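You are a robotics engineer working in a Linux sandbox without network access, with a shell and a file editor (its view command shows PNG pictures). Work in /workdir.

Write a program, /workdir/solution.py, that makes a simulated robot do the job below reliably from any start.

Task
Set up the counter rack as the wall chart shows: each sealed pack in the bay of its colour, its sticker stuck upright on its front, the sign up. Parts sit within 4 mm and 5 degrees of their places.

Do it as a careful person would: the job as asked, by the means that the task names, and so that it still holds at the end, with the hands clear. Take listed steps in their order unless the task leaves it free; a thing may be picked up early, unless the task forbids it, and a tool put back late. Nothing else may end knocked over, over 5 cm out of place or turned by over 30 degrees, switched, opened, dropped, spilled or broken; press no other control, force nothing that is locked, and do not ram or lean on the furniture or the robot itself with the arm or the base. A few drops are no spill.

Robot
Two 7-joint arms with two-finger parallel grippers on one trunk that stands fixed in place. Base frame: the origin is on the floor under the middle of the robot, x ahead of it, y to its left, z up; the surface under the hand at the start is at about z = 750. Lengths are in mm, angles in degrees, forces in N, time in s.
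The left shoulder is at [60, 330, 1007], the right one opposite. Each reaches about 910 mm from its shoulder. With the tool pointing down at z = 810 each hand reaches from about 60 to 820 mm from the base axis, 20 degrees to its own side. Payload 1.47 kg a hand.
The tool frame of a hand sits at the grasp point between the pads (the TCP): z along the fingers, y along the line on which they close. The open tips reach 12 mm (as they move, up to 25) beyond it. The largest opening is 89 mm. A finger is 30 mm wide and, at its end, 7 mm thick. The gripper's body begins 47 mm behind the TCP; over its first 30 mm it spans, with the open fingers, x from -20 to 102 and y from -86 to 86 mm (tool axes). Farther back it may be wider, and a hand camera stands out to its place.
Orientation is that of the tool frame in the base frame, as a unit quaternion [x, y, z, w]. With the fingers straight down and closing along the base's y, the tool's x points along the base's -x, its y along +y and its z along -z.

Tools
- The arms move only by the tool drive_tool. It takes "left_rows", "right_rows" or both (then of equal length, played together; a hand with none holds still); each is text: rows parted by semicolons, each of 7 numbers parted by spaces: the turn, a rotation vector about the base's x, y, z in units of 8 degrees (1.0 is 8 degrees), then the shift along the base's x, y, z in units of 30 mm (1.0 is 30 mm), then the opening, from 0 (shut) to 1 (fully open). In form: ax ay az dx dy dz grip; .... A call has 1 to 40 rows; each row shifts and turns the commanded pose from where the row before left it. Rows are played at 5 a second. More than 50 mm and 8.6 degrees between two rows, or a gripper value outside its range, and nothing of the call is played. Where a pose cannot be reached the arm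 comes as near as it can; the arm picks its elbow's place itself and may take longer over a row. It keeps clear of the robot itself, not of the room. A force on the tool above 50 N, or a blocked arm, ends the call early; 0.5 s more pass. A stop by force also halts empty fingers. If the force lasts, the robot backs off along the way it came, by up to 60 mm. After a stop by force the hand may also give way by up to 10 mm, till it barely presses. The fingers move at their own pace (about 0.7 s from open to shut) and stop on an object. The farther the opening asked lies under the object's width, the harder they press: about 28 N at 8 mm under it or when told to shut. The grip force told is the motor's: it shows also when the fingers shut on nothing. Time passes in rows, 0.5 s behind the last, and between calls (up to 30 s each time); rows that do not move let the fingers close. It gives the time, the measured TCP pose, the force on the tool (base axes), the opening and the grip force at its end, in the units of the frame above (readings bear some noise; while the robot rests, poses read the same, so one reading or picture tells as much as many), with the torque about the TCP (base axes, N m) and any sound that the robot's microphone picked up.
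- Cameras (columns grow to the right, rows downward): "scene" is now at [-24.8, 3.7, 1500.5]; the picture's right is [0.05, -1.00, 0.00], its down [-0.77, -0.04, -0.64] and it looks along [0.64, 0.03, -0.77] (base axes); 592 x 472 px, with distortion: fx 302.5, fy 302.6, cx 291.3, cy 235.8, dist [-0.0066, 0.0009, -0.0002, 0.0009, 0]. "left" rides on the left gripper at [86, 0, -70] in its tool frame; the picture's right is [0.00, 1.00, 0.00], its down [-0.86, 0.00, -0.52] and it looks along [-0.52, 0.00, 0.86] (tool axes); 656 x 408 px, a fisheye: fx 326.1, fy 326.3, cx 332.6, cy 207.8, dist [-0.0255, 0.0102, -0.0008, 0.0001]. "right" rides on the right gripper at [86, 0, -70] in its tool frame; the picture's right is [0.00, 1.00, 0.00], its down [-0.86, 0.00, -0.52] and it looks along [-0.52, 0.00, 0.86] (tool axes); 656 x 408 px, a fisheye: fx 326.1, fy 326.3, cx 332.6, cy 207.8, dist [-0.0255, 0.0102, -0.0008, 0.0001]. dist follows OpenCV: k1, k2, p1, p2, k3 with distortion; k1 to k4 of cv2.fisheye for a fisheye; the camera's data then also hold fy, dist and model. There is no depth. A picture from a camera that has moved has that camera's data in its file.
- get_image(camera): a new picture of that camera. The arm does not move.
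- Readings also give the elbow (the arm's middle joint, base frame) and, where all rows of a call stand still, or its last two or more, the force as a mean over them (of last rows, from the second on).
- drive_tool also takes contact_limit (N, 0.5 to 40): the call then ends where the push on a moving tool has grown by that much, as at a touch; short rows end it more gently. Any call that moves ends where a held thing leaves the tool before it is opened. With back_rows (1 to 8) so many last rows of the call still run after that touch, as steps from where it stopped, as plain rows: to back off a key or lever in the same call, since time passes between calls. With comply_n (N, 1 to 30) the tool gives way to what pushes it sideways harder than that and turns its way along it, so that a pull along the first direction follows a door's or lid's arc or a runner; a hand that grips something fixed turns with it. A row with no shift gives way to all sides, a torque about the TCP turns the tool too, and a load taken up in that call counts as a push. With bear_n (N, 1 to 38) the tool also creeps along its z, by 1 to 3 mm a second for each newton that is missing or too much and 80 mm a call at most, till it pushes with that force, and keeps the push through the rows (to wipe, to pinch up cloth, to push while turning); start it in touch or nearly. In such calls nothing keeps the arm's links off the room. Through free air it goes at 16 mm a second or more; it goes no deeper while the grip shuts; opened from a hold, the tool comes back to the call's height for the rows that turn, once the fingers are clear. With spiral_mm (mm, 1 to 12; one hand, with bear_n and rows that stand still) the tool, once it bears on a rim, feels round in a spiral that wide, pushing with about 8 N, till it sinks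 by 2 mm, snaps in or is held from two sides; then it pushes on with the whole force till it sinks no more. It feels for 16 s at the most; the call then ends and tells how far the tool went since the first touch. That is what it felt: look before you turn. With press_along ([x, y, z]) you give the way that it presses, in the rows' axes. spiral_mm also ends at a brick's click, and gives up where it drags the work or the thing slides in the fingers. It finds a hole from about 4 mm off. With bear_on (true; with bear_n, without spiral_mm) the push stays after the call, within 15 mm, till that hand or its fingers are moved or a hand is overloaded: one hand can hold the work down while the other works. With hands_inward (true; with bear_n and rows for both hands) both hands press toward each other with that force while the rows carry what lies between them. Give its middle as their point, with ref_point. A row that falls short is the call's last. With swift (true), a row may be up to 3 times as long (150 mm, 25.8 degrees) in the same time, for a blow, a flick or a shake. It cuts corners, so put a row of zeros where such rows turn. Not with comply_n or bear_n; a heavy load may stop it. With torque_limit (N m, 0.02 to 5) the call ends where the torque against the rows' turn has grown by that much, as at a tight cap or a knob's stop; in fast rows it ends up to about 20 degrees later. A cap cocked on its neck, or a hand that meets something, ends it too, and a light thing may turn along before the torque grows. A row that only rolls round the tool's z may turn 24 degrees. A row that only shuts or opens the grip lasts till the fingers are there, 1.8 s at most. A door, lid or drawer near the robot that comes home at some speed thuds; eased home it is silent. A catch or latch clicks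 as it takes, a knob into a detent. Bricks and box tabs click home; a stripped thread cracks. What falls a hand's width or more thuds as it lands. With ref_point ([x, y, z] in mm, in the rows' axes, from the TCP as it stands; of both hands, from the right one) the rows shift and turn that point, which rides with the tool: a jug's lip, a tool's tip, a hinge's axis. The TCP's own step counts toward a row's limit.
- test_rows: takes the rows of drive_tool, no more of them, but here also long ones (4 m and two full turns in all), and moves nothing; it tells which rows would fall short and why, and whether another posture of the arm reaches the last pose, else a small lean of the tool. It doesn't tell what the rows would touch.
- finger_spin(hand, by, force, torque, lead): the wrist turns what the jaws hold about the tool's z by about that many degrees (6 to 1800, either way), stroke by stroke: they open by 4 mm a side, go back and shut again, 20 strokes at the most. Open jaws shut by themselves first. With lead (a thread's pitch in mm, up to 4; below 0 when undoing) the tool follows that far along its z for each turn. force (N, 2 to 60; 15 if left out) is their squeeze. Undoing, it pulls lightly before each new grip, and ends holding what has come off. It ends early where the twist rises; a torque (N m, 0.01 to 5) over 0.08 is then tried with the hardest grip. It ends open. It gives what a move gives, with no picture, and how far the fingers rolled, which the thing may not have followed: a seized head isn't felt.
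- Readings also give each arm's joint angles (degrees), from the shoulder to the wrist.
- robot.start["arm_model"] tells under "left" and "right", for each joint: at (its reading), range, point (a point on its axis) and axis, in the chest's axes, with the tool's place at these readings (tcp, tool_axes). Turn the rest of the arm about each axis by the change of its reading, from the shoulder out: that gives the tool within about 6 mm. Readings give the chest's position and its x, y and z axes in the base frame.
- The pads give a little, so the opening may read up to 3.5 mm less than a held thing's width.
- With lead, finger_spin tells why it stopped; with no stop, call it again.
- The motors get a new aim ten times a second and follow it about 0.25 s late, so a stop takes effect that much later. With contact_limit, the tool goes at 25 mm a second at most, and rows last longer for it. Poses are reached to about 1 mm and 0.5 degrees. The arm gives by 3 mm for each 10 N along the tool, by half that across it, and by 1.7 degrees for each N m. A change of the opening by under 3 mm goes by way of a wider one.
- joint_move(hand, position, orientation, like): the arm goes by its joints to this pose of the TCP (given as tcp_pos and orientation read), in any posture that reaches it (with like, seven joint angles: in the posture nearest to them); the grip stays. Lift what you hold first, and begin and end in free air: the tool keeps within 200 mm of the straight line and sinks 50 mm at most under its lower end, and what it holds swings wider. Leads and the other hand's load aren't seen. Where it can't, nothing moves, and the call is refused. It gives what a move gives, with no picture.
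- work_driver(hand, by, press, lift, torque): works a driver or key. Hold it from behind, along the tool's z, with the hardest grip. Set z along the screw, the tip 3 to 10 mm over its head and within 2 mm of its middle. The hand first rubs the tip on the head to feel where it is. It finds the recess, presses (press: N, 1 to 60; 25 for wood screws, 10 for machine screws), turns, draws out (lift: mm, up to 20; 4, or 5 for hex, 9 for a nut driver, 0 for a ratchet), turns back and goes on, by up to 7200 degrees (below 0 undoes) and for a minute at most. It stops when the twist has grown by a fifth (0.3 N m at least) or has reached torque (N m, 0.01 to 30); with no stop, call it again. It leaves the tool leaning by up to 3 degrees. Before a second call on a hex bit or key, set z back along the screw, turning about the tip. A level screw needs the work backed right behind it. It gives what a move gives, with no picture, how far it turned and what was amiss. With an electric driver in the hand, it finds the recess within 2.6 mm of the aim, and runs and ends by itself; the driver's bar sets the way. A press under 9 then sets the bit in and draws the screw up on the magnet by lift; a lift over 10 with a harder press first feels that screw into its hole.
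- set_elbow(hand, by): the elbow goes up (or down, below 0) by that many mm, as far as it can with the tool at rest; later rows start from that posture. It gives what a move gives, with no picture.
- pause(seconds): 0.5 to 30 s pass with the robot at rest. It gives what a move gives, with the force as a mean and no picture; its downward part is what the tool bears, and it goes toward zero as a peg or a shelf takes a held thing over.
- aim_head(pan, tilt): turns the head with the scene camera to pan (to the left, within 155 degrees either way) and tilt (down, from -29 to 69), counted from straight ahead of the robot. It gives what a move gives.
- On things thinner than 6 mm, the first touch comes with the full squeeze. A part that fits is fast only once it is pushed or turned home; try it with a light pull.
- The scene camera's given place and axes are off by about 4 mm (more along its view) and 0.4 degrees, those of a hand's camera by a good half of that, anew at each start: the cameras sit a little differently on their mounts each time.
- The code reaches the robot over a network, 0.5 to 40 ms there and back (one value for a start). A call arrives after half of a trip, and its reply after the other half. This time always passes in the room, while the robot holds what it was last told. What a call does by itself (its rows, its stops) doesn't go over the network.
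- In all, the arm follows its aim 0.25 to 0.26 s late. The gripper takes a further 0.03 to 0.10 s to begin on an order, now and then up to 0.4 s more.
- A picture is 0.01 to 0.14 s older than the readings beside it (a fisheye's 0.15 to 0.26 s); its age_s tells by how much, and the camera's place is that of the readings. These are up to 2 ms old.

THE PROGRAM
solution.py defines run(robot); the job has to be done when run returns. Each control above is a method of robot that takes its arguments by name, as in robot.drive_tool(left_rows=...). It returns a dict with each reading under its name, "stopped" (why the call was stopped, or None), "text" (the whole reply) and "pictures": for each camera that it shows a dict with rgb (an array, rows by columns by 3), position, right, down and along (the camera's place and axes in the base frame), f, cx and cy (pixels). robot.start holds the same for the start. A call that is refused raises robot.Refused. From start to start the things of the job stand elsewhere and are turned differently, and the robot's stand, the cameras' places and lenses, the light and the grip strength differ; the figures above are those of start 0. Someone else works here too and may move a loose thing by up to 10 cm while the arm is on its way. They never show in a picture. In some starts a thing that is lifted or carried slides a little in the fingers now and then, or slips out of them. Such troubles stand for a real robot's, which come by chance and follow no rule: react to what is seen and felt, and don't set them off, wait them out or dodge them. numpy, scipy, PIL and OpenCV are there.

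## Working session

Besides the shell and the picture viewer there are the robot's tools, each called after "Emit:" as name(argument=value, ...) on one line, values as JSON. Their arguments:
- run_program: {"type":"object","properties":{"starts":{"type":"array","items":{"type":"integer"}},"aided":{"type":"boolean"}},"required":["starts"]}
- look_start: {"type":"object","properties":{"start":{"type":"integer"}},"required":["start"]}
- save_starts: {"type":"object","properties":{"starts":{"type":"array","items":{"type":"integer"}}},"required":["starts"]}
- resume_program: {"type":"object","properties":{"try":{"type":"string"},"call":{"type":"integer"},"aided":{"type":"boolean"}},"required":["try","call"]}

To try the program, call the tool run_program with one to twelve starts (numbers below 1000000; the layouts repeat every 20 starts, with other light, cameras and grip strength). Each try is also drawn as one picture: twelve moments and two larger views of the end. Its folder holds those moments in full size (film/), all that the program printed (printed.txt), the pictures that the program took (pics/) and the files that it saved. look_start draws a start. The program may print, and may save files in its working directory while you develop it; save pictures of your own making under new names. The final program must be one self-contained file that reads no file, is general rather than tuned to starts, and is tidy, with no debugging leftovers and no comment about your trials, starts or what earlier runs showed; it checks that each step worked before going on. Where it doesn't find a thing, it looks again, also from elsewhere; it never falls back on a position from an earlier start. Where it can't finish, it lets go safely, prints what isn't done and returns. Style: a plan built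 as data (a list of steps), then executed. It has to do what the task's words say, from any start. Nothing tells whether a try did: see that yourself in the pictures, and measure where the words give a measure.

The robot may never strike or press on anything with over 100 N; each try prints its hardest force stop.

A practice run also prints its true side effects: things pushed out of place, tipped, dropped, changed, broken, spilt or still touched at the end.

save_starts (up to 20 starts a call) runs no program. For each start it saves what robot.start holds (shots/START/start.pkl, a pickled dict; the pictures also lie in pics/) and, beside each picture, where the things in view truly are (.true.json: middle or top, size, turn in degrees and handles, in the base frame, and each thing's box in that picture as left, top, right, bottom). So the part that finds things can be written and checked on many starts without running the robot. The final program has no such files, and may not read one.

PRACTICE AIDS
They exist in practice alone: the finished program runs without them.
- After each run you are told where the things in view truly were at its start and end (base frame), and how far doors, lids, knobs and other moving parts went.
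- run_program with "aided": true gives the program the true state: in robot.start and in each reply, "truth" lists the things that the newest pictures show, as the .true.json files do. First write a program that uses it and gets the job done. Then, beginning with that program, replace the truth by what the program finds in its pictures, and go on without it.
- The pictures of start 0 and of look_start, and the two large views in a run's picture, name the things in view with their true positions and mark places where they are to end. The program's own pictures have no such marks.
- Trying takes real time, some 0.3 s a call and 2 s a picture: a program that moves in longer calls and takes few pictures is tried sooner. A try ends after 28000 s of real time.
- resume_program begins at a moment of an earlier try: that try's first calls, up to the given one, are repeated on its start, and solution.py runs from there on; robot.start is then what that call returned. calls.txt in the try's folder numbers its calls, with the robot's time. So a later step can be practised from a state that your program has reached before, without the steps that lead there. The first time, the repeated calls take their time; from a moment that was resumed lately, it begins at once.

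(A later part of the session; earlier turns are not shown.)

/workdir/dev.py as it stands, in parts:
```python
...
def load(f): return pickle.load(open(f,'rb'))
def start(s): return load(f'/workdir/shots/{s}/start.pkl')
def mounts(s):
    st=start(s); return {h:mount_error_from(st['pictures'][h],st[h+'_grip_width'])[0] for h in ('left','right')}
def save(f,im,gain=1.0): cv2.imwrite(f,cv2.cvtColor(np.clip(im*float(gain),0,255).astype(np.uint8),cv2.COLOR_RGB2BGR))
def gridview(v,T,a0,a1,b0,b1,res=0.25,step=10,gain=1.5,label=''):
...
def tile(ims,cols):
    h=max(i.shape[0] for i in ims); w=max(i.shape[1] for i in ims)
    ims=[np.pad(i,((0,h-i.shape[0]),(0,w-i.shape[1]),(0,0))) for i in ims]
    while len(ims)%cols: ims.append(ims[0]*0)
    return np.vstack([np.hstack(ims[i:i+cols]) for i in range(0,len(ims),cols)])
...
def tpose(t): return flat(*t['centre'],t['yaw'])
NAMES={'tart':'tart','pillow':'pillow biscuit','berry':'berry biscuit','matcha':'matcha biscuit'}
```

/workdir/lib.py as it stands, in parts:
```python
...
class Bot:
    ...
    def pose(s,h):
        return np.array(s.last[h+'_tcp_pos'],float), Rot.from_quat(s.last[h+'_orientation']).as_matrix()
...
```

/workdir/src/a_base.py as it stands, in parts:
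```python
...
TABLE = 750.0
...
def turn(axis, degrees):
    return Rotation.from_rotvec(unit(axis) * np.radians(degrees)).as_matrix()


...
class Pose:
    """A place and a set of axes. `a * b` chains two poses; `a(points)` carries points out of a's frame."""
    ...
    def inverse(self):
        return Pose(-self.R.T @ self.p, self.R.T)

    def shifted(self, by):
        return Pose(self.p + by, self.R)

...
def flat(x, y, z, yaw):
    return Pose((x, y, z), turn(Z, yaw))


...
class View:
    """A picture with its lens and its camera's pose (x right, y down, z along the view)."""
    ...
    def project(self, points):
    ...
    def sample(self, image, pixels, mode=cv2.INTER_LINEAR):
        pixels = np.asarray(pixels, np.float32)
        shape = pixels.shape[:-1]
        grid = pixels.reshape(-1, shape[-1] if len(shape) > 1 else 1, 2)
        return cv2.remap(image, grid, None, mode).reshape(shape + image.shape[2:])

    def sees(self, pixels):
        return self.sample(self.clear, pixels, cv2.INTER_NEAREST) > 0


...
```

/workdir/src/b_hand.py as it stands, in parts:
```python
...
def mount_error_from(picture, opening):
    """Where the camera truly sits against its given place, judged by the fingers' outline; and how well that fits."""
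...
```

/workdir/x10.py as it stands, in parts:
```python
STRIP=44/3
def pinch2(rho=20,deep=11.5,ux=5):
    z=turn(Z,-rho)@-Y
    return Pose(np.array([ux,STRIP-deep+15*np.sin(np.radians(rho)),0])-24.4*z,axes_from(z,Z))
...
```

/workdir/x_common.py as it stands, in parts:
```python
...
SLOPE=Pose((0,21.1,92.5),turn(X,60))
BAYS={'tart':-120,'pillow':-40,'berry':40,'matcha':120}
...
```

View /workdir/tmp/a.png

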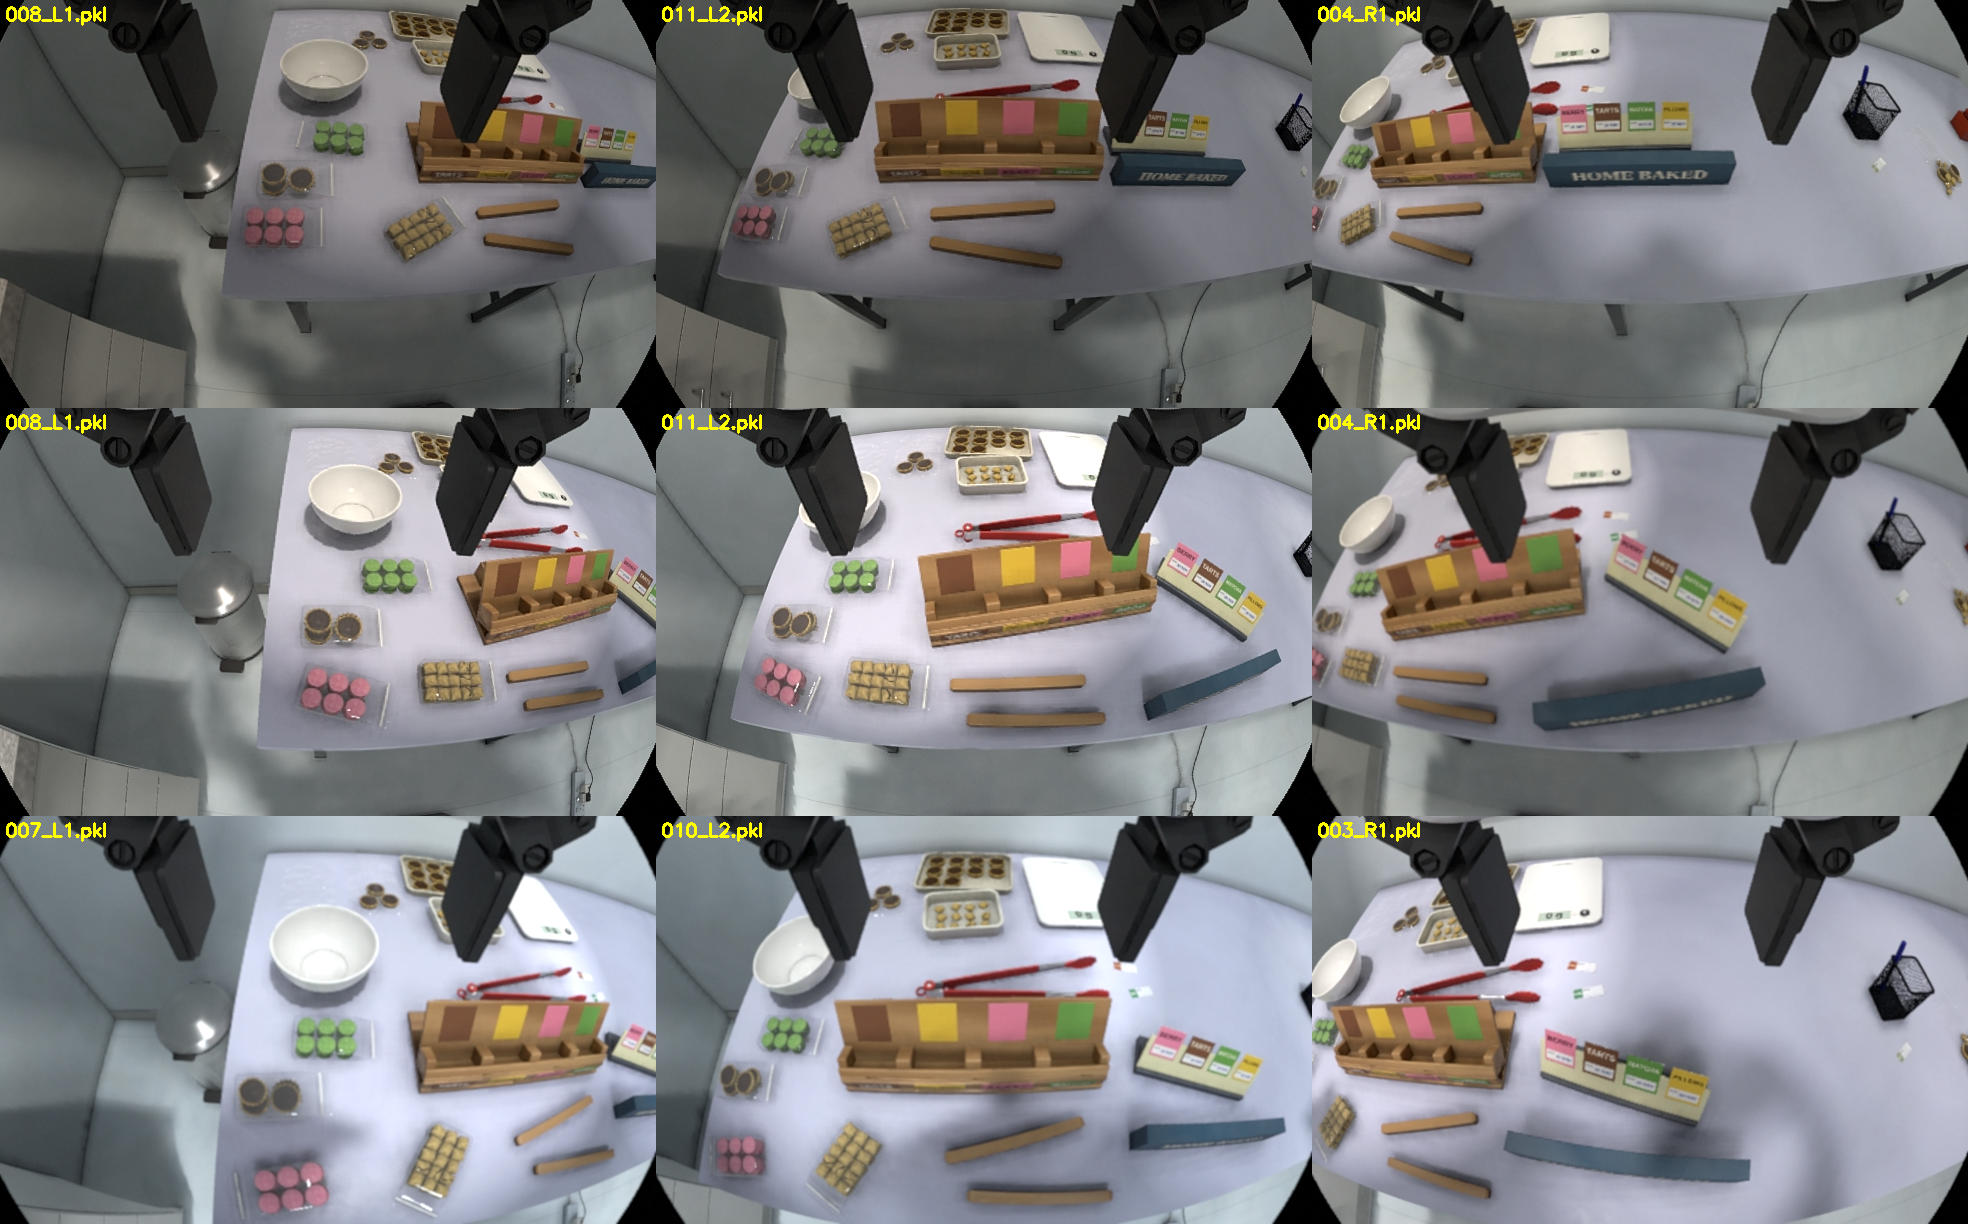

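```bash
cd /workdir && cat >> dev.py <<'E'
def survey(s):
    D=glob.glob(f'/workdir/runs/*_start{s}/start.pkl')[0][:-10]; st=load(D+'/start.pkl')
    M={h:mount_error_from(st['pictures'][h],st[h+'_grip_width'])[0] for h in ('left','right')}; M['scene']=Pose()
    out={}; T={}
    for tag,h in (('L1','left'),('L2','left'),('R1','right'),('S','scene')):
        p,t,rd=load(glob.glob(f'{D}/*_{tag}.pkl')[0]); out[tag]=(p,M[h],h,rd)
        for x in t or []:
            if not any(np.linalg.norm(np.subtract(u['centre'],x['centre']))<5 for u in T.get(x['name'],[])): T.setdefault(x['name'],[]).append(x)
    return out,T
E
./py - <<'E'
exec(open('dev.py').read())
ims=[]
for k,n in NAMES.items():
    for s in (20,21,23,24,26,28):
        o,T=survey(s); v=View(*o['L1'][:2]); P=tpose(T['sealed %s pack'%n][0])*Pose((0,0,9))
        ims.append(gridview(v,P,-40,40,-65,65,0.3,10,1.2,str(s)))
save('tmp/a.png',tile(ims,6))
E
```

```text
(no output)
```

View /workdir/tmp/a.png

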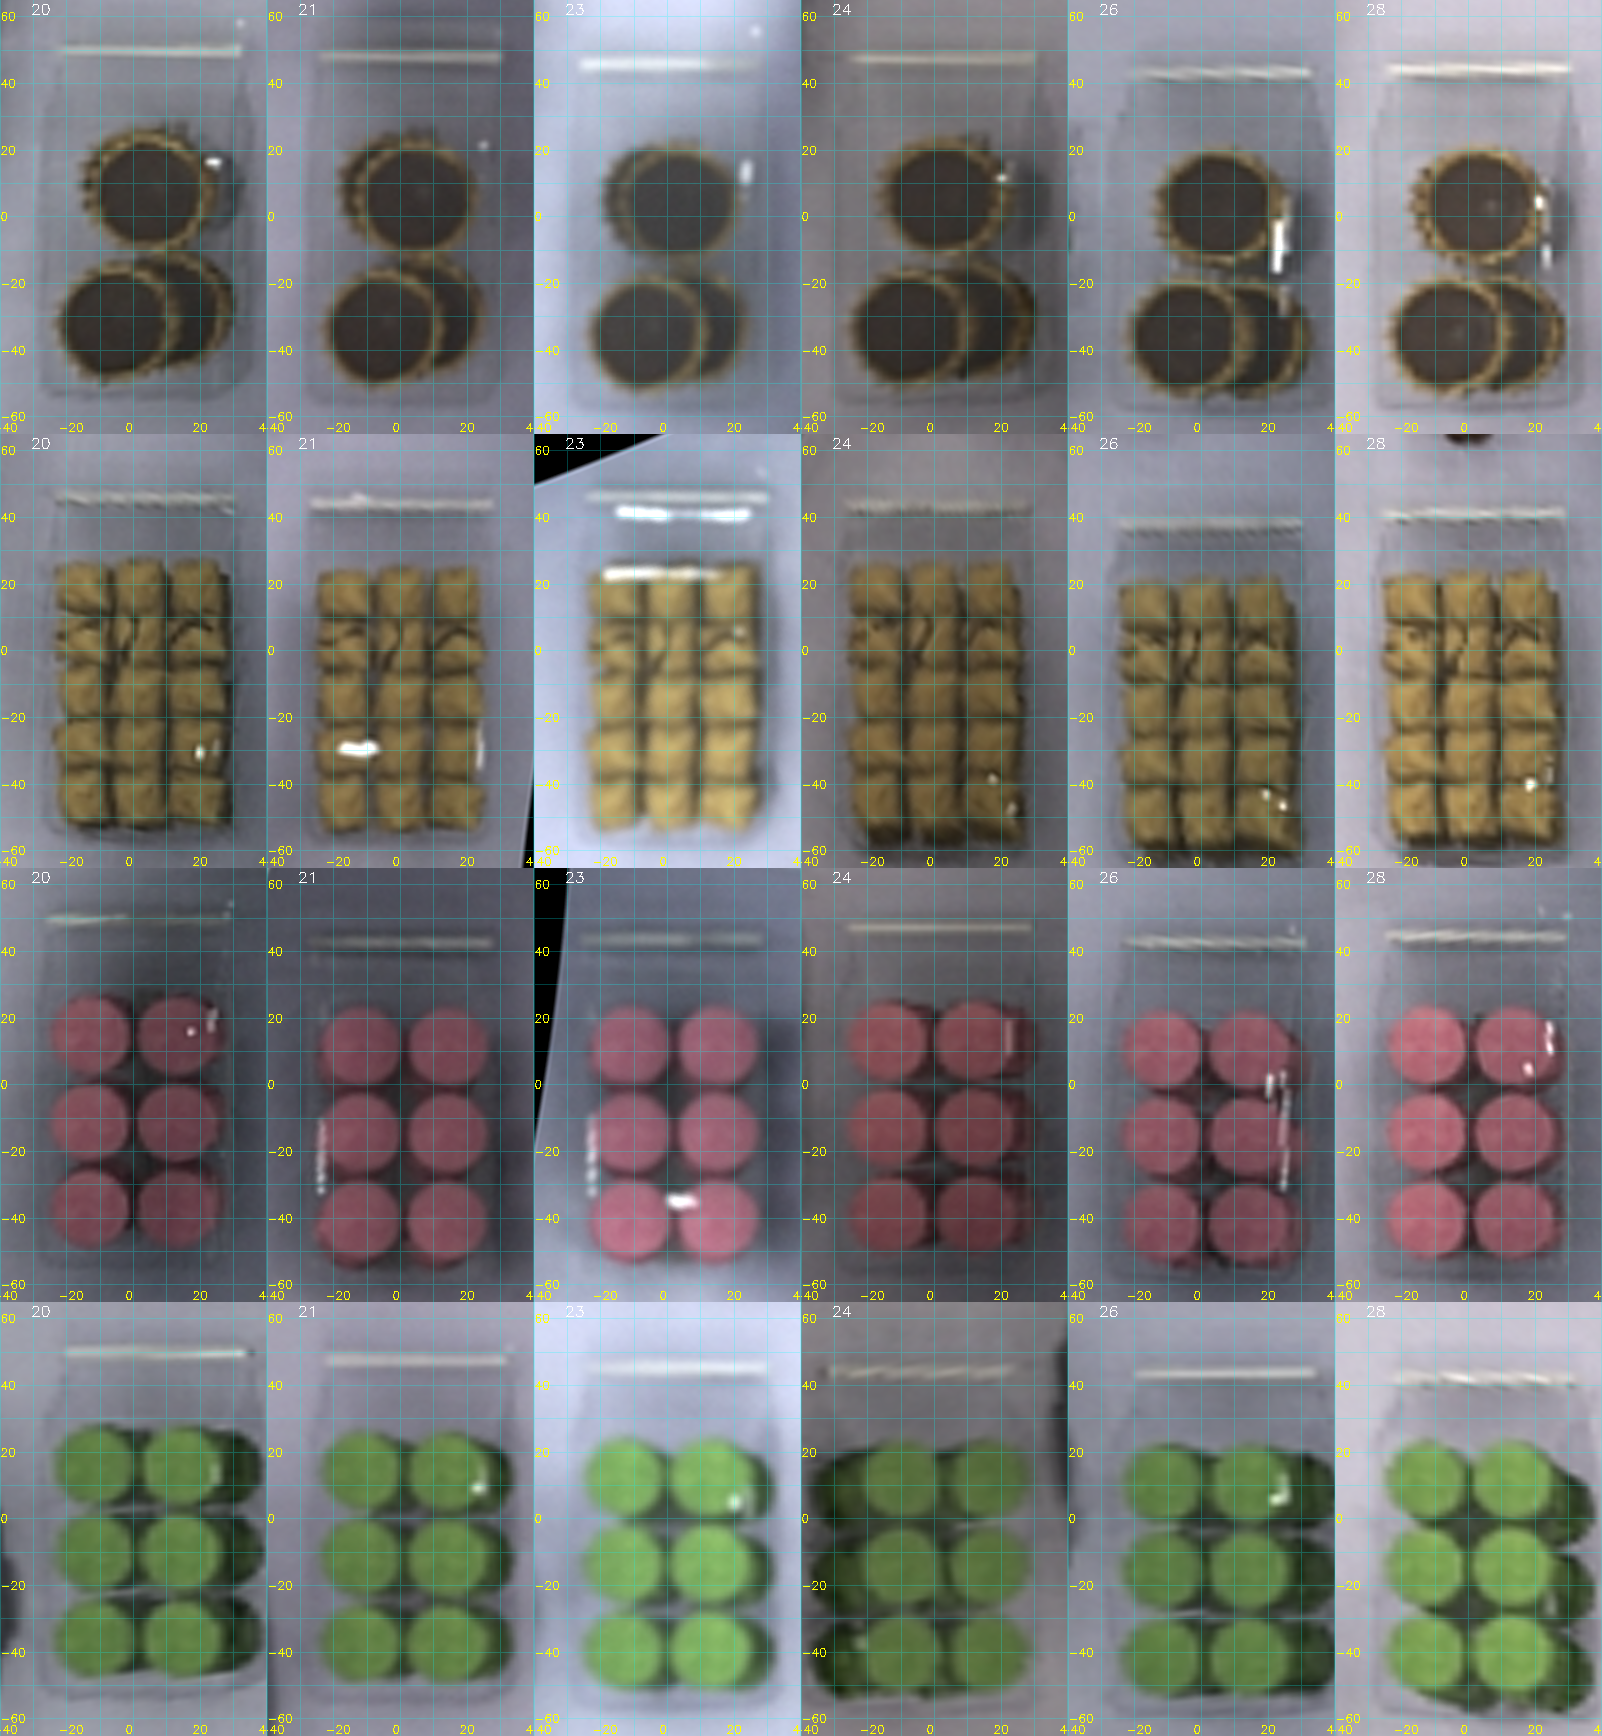

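```bash
cd /workdir && ./py - <<'E'
exec(open('dev.py').read()); exec(open('x_common.py').read())
M=mounts(19); rack=flat(578,-3,750,-90)
for f in sorted(glob.glob('runs/005_start19/r*.pkl')):
    p=load(f)[0]; print(f[-6:-4],rack.inverse()(p['position']).round(),(rack.R.T@p['along']).round(2),end=' | ')
def V(n,h): return View(load(f'runs/005_start19/{n}.pkl')[0],M[h])
print()
for f in sorted(glob.glob('runs/004_start2/r*.pkl')):
    rack2=flat(576,125,750,-88)
    p=load(f)[0]; print(f[-6:-4],rack2.inverse()(p['position']).round(),(rack2.R.T@p['along']).round(2),end=' | ')
E
cat x3.py | head -30
```

```text
r0 [   1. -135.  314.] [-0.    0.45 -0.89] | r2 [ -80. -171.  184.] [ 0.    0.78 -0.63] | r3 [-338.   -0.  178.] [ 0.82 -0.   -0.57] | r4 [-74.  -0. 295.] [ 0.29 -0.   -0.96] | r5 [-104.   94.  294.] [ 0.09 -0.29 -0.95] | r7 [  80. -170.  184.] [ 0.    0.78 -0.63] | r8 [328.   1. 216.] [-0.74 -0.   -0.67] | r9 [106.  94. 294.] [-0.09 -0.28 -0.95] | 
r0 [ -5. -58. 342.] [ 0.01  0.2  -0.98] | r1 [-110.   18.  233.] [ 0.  0. -1.] | r2 [-108.   17.  232.] [-0.  0. -1.] | r3 [ 104. -147.  192.] [ 0.02  0.7  -0.71] | r4 [-112. -143.  196.] [ 0.02  0.71 -0.7 ] | r5 [-247.  -85.  196.] [ 0.55  0.5  -0.67] | def run(robot):
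    r,L,R,rack=setup(robot)
    L.move(L.aim.shifted([-50,100,50])); park(L)
    k='berry'; name=NAMES[k]+' sticker'
    t=r.truth[name][0] if name in r.truth else None
    snap(R); r.show(name)
    S=r.T(name)*Pose(R=turn(X,70)); H=R.pose.inverse()*S; print('in hand',H.p,H.R)
    F=rack*SLOPE*Pose((BAYS[k],-28.8+1,26))
    def at(ang,gap,up=0): return F*Pose((0,-22+up,gap),turn(X,ang))*Pose((0,22,0))*H.inverse()
    R.move(R.aim.shifted(120*Z))
    R.move(at(20,30).shifted(80*Z)); R.move(at(20,15))
    L.travel(cam_pose(F.p,250,[0.9,-0.3,-0.35],[0.3,0.9,0]))
    def rep(tag,pic=True):
        snap(R,tag)
        if pic: snap(L,tag)
        t=r.truth[name][0]; print(tag,'TRUE',F.inverse()(t['centre']),t['yaw'],t['tilt'],'| pack',r.truth['sealed berry biscuit pack'][0]['centre'],'| edge by hand',F.inverse()((R.pose*H)((0,-22,0))))
    for gap in (4,1,-1):
        R.move(at(20,gap),step=2,rest=2); rep('g%d'%gap,gap==-1)
    R.grip(4); rep('open')
    R.move(R.aim*Pose((0,0,-6)),step=2); rep('back',False)
    R.move(R.aim*Pose((0,0,-25)),step=3); rep('away')
    R.move(R.aim.shifted(60*Z)); r.pause(seconds=10); rep('late')
```

```bash
cd /workdir && ./py - <<'E'
exec(open('dev.py').read()); exec(open('x_common.py').read())
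M=mounts(19); rack=flat(578,-3,750,-90)
def V(n,h): return View(load(f'runs/005_start19/{n}.pkl')[0],M[h])
side=lambda u:rack*Pose((u,0,0),np.column_stack([Y,Z,X]))
a=gridview(V('r3','left'),side(-164),-75,75,-10,105,0.17,10,1.7,'left end')
b=gridview(V('r8','right'),side(164),-75,75,-10,105,0.17,10,1.7,'right end')
front=rack*Pose((0,-55,0),np.column_stack([X,Z,-Y]))
c=gridview(V('r2','left'),front,-175,10,-15,60,0.21,10,1.7,'front v=-55')
d=gridview(V('r7','right'),front,-10,175,-15,60,0.21,10,1.7,'front v=-55')
save('tmp/a.png',np.vstack([tile([a,b],2)[:,:1760],tile([c,d],2)[:,:1760]]))
E
```

```text
(no output)
```

View /workdir/tmp/a.png

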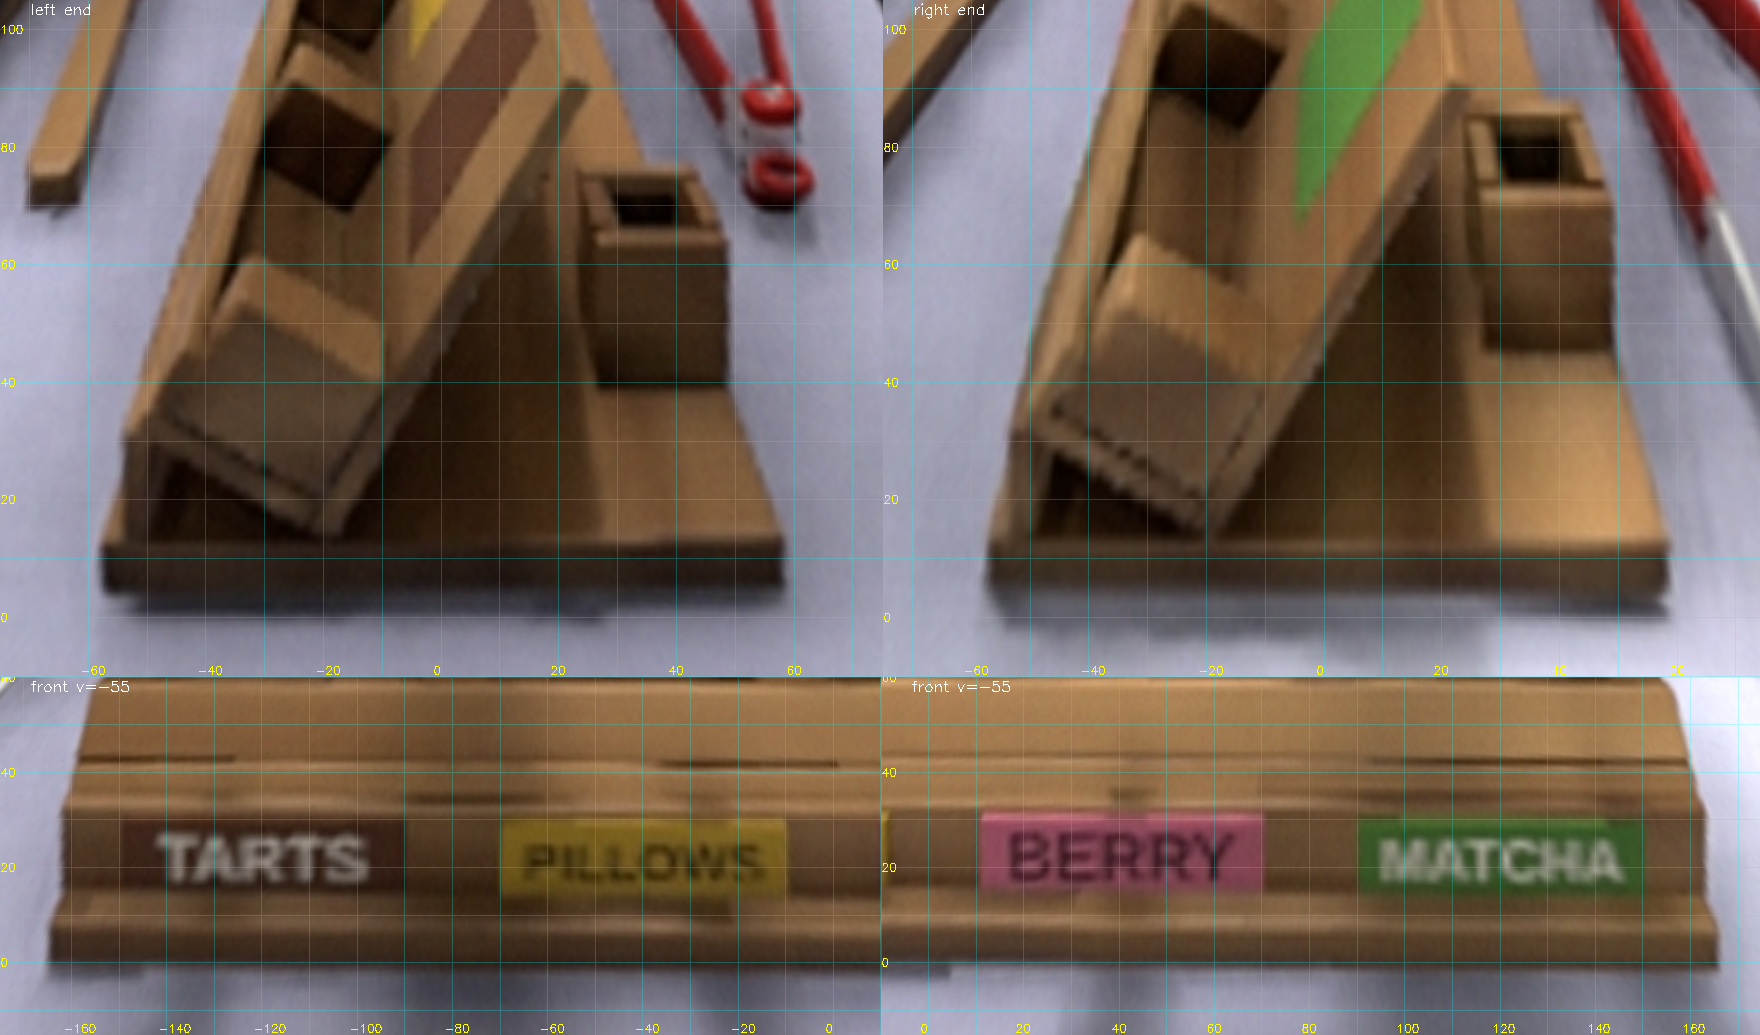

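```bash
cd /workdir && ./py - <<'E'
exec(open('dev.py').read()); exec(open('x_common.py').read())
M=mounts(2); S=flat(560,-219.6,805,-97)*Pose(R=turn(X,60))
for n in ('s0','s1','s2','s3'):
    p=load(f'runs/004_start2/{n}.pkl')[0]; print(n,S.inverse()(p['position']).round())
ims=[gridview(View(load(f'runs/004_start2/{n}.pkl')[0],M['right']),S,-115,115,-70,32,0.26,10,1.3,n) for n in ('s0','s1')]
exec(open('x10.py').read())
rack=flat(576,125,750,-88); row=[]
for f,k,th in (('018_berryL0','berry',40),('070_pillowL0','pillow',40),('122_tartL0','tart',45)):
    p,t,rd=load(f'runs/016_start2/{f}.pkl'); v=View(p,M['left'])
    H=Pose(rd['right_tcp_pos'],Rotation.from_quat(rd['right_orientation']).as_matrix())*pinch2().inverse()*Pose((0,-STRIP/2,0))
    print(H.inverse()(v.pose.p).round())
    row.append(gridview(v,H,-32,32,-32,32,0.145,10,1.4,k))
p,t,rd=load(f'runs/016_start2/157_tartdone.pkl'); F=rack*SLOPE*Pose((-120,-27.8,26)); row.append(gridview(View(p,M['left']),F,-32,32,-32,32,0.145,10,1.4,'done'))
a=tile(ims,2); b=tile(row,4); w=min(a.shape[1],b.shape[1])
save('tmp/a.png',np.vstack([a[:,:w],b[:,:w]]))
E
```

```text
s0 [  5. 152. 131.]
s1 [ 19.  32. 194.]
s2 [ -3. 167.  79.]
s3 [242. 139. 170.]
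[-133.  137.  119.]
[-131.  136.  117.]
[-132.  147.  103.]
```

View /workdir/tmp/a.png

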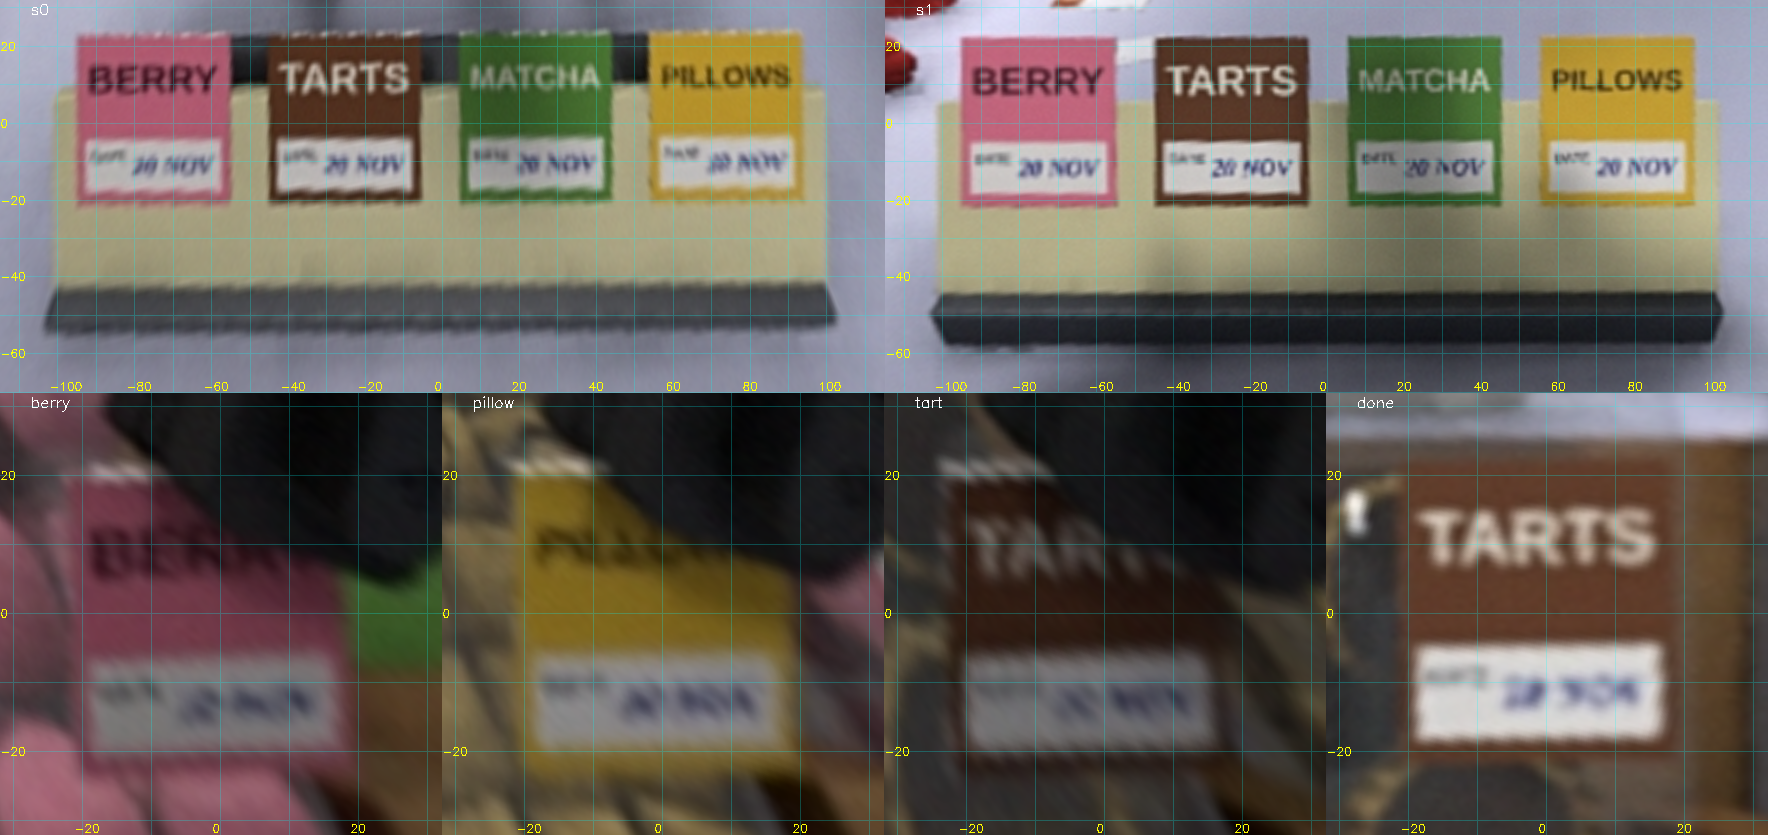

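```bash
cd /workdir && cat > tmp/c1.py <<'E'
exec(open('dev.py').read()); exec(open('x_common.py').read())
def table_colour(view):
    spots=np.stack(np.meshgrid(np.arange(450,760,8),np.arange(-450,260,8),TABLE),-1).reshape(-1,3)
    px=view.project(spots); c=view.sample(view.rgb,px)[view.sees(px)]; c=c[c.min(1)>35]
    blue=c[:,2]/c[:,:2].mean(1); lo,hi=np.percentile(blue,(45,85))
    return np.median(c[(blue>=lo)&(blue<=hi)],0)
def tint(rgb):
    l=np.log(np.asarray(rgb)+10); return np.stack([l.mean(-1),l[...,0]-l[...,1],l[...,:2].mean(-1)-l[...,2]],-1)
S={}
def add(n,v,P):
    px=v.project(np.array(P,float)); ok=v.sees(px); c=v.sample(v.rgb,px)[ok]
    if len(c): S.setdefault(n,[]).append(np.median(c,0))
g=lambda xs,ys,z:[(x,y,z) for x in xs for y in ys]
for s in range(20,30):
    o,T=survey(s); V={}; W=[]
    for t in o:
        v=View(*o[t][:2]); w=table_colour(v); W.append(w); v.rgb=v.rgb*(128/w).astype(np.float32); V[t]=v
    print(s,*[np.round(tint(w),2) for w in W])
    rack=tpose(T['counter rack'][0]).shifted(-46*Z); SL=rack*SLOPE
    for k,u in BAYS.items():
        add('patch '+k,V['L2'],SL(g((u-10,u,u+10),(-45,-35),0))); add('label '+k,V['L2'],rack([(u+d,-54.5,z) for d in (-27,27) for z in (20,25)]))
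        P=tpose(T['sealed %s pack'%NAMES[k]][0])
        add('pack '+k,V['L1'],P(g((-12,12),(-40,-14,12),9) if k!='tart' else [(-6,-35,9),(0,-35,9),(4,5,9)]))
        add('film',V['L1'],P(g((-15,0,15),(33,),0))); add('seal',V['L1'],P(g((-15,0,15),(45.5,),1))); add('beside',V['L1'],P(g((-34,34),(-30,0),-13)))
        Q=sticker=tpose(T[NAMES[k]+' sticker'][0])*Pose(R=turn(X,60))
        add('sticker '+k,V['R1'],Q(g((-12,0,12),(1,),0))); add('field',V['R1'],Q(g((-13,-10),(-15,),0))); add('liner',V['R1'],Q(g((-12,0,12),(-30,),0)))
    add('wood back',V['L2'],SL(g((-80,0,80),(-30,-15),0))); add('wood lip',V['L2'],rack(g((-80,0,80),(-47,),38))); add('wood front',V['L2'],rack(g((-80,0,80),(-54.5,),22)))
    for t in T['sign post']: add('post',V['L2'],tpose(t)([(0,0,7),(2,0,7)]))
    Sg=tpose(T['shop sign'][0]); add('sign top',V['R1'],Sg(g((-100,0,100),(0,),26)))
    if 'weighing bowl' in T: add('bowl',V['L1'],tpose(T['weighing bowl'][0])([(55*np.cos(a),55*np.sin(a),34) for a in range(6)]))
for n,c in S.items():
    t=tint(np.array(c)); print('%-15s'%n,np.round(np.median(c,0)),np.round(np.median(t,0)-tint([128]*3),2),'sd',np.round(t.std(0),2),'range',np.round(t.min(0)-tint([128]*3),2),np.round(t.max(0)-tint([128]*3),2))
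E
./py tmp/c1.py
```

```text
20 [ 4.83 -0.03 -0.1 ] [ 4.87 -0.03 -0.11] [ 4.87 -0.   -0.1 ] [ 4.8   0.01 -0.07]
21 [ 4.83 -0.01 -0.12] [ 4.86 -0.02 -0.13] [ 4.79 -0.   -0.11] [ 4.82  0.04 -0.07]
22 [ 5.05 -0.03 -0.09] [ 5.04 -0.03 -0.09] [ 5.05 -0.04 -0.11] [ 5.07 -0.04 -0.11]
23 [ 5.26 -0.03 -0.13] [ 5.18 -0.03 -0.13] [ 5.16  0.   -0.1 ] [ 5.1   0.02 -0.06]
24 [ 4.48  0.01 -0.06] [ 4.46  0.01 -0.06] [ 4.69 -0.   -0.06] [ 4.75  0.06 -0.  ]
25 [ 4.84 -0.01 -0.08] [ 4.88 -0.02 -0.07] [ 4.89  0.04 -0.06] [ 4.86  0.   -0.09]
26 [ 4.76 -0.01 -0.1 ] [ 4.9  -0.01 -0.1 ] [ 4.75 -0.   -0.1 ] [ 4.77  0.01 -0.07]
27 [ 4.88 -0.01 -0.07] [ 4.92 -0.01 -0.07] [ 4.81 -0.02 -0.09] [ 4.77 -0.01 -0.09]
28 [ 5.05  0.03 -0.04] [ 5.14  0.02 -0.05] [ 4.91  0.02 -0.05] [ 4.95  0.   -0.09]
29 [ 5.01  0.02 -0.11] [ 4.93  0.01 -0.12] [ 4.94  0.01 -0.13] [ 4.91 -0.07 -0.16]
patch tart      [71. 43. 25.] [-0.95  0.42  0.61] sd [0.06 0.02 0.04] range [-1.04  0.39  0.55] [-0.86  0.45  0.69]
label tart      [53. 34. 23.] [-1.13  0.33  0.44] sd [0.2  0.04 0.07] range [-1.22  0.24  0.34] [-0.53  0.42  0.57]
pack tart       [54. 48. 41.] [-0.88  0.08  0.18] sd [0.12 0.03 0.03] range [-1.05  0.03  0.11] [-0.59  0.13  0.22]
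film            [107. 107. 106.] [-0.17  0.01  0.02] sd [0.19 0.02 0.03] range [-0.69 -0.02 -0.02] [0.18 0.08 0.19]
seal            [136. 136. 125.] [0.03 0.01 0.08] sd [0.2  0.01 0.02] range [-0.5  -0.02  0.01] [0.37 0.03 0.11]
beside          [108. 107. 103.] [-0.17  0.01  0.02] sd [0.18 0.04 0.06] range [-0.72 -0.11 -0.03] [0.12 0.11 0.24]
sticker tart    [68. 43. 25.] [-0.96  0.41  0.6 ] sd [0.13 0.02 0.04] range [-1.26  0.38  0.53] [-0.82  0.46  0.66]
field           [158. 155. 135.] [0.14 0.01 0.13] sd [0.14 0.02 0.02] range [-0.21 -0.02  0.09] [0.42 0.07 0.19]
liner           [141. 137.  97.] [-0.04  0.03  0.34] sd [0.13 0.01 0.01] range [-0.45  0.01  0.3 ] [0.14 0.05 0.37]
patch pillow    [145. 114.  30.] [-0.41  0.23  1.23] sd [0.07 0.02 0.05] range [-0.5   0.22  1.19] [-0.29  0.26  1.37]
label pillow    [98. 78. 32.] [-0.64  0.21  0.82] sd [0.12 0.01 0.11] range [-0.77  0.2   0.72] [-0.31  0.24  1.09]
pack pillow     [98. 85. 54.] [-0.46  0.14  0.48] sd [0.08 0.01 0.03] range [-0.52  0.12  0.44] [-0.25  0.16  0.52]
sticker pillow  [148. 122.  33.] [-0.35  0.19  1.21] sd [0.12 0.01 0.04] range [-0.69  0.17  1.13] [-0.31  0.21  1.25]
patch berry     [147.  74.  77.] [-0.28  0.61  0.27] sd [0.07 0.02 0.02] range [-0.38  0.6   0.25] [-0.14  0.68  0.32]
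label berry     [88. 50. 51.] [-0.68  0.5   0.25] sd [0.1  0.06 0.06] range [-0.76  0.38  0.21] [-0.45  0.6   0.41]
pack berry      [119.  72.  74.] [-0.36  0.47  0.2 ] sd [0.13 0.02 0.02] range [-0.49  0.42  0.17] [-0.1   0.49  0.23]
sticker berry   [148.  78.  85.] [-0.23  0.59  0.22] sd [0.13 0.02 0.01] range [-0.51  0.57  0.19] [0.02 0.61 0.24]
patch matcha    [59. 88. 34.] [-0.73 -0.35  0.62] sd [0.07 0.01 0.04] range [-0.78 -0.37  0.58] [-0.55 -0.34  0.72]
label matcha    [49. 58. 30.] [-0.94 -0.12  0.49] sd [0.11 0.09 0.07] range [-1.12 -0.25  0.34] [-0.73  0.07  0.59]
pack matcha     [ 93. 122.  58.] [-0.35 -0.25  0.52] sd [0.11 0.01 0.02] range [-0.46 -0.27  0.48] [-0.05 -0.22  0.54]
sticker matcha  [60. 96. 38.] [-0.67 -0.39  0.6 ] sd [0.13 0.01 0.02] range [-0.96 -0.42  0.54] [-0.56 -0.38  0.61]
wood back       [101.  72.  39.] [-0.59  0.32  0.66] sd [0.06 0.01 0.03] range [-0.67  0.3   0.63] [-0.45  0.34  0.75]
wood lip        [111.  82.  46.] [-0.47  0.27  0.63] sd [0.08 0.02 0.04] range [-0.56  0.24  0.56] [-0.31  0.33  0.69]
wood front      [68. 50. 32.] [-0.87  0.26  0.5 ] sd [0.13 0.03 0.05] range [-0.95  0.22  0.43] [-0.48  0.32  0.58]
post            [90. 67. 41.] [-0.64  0.25  0.57] sd [0.2  0.03 0.06] range [-0.84  0.19  0.42] [-0.13  0.29  0.66]
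sign top        [41. 52. 54.] [-0.86 -0.24 -0.19] sd [0.14 0.04 0.04] range [-1.09 -0.29 -0.22] [-0.63 -0.18 -0.12]
bowl            [159. 154. 130.] [0.13 0.01 0.15] sd [0.06 0.01 0.02] range [0.02 0.01 0.13] [0.18 0.04 0.18]
```

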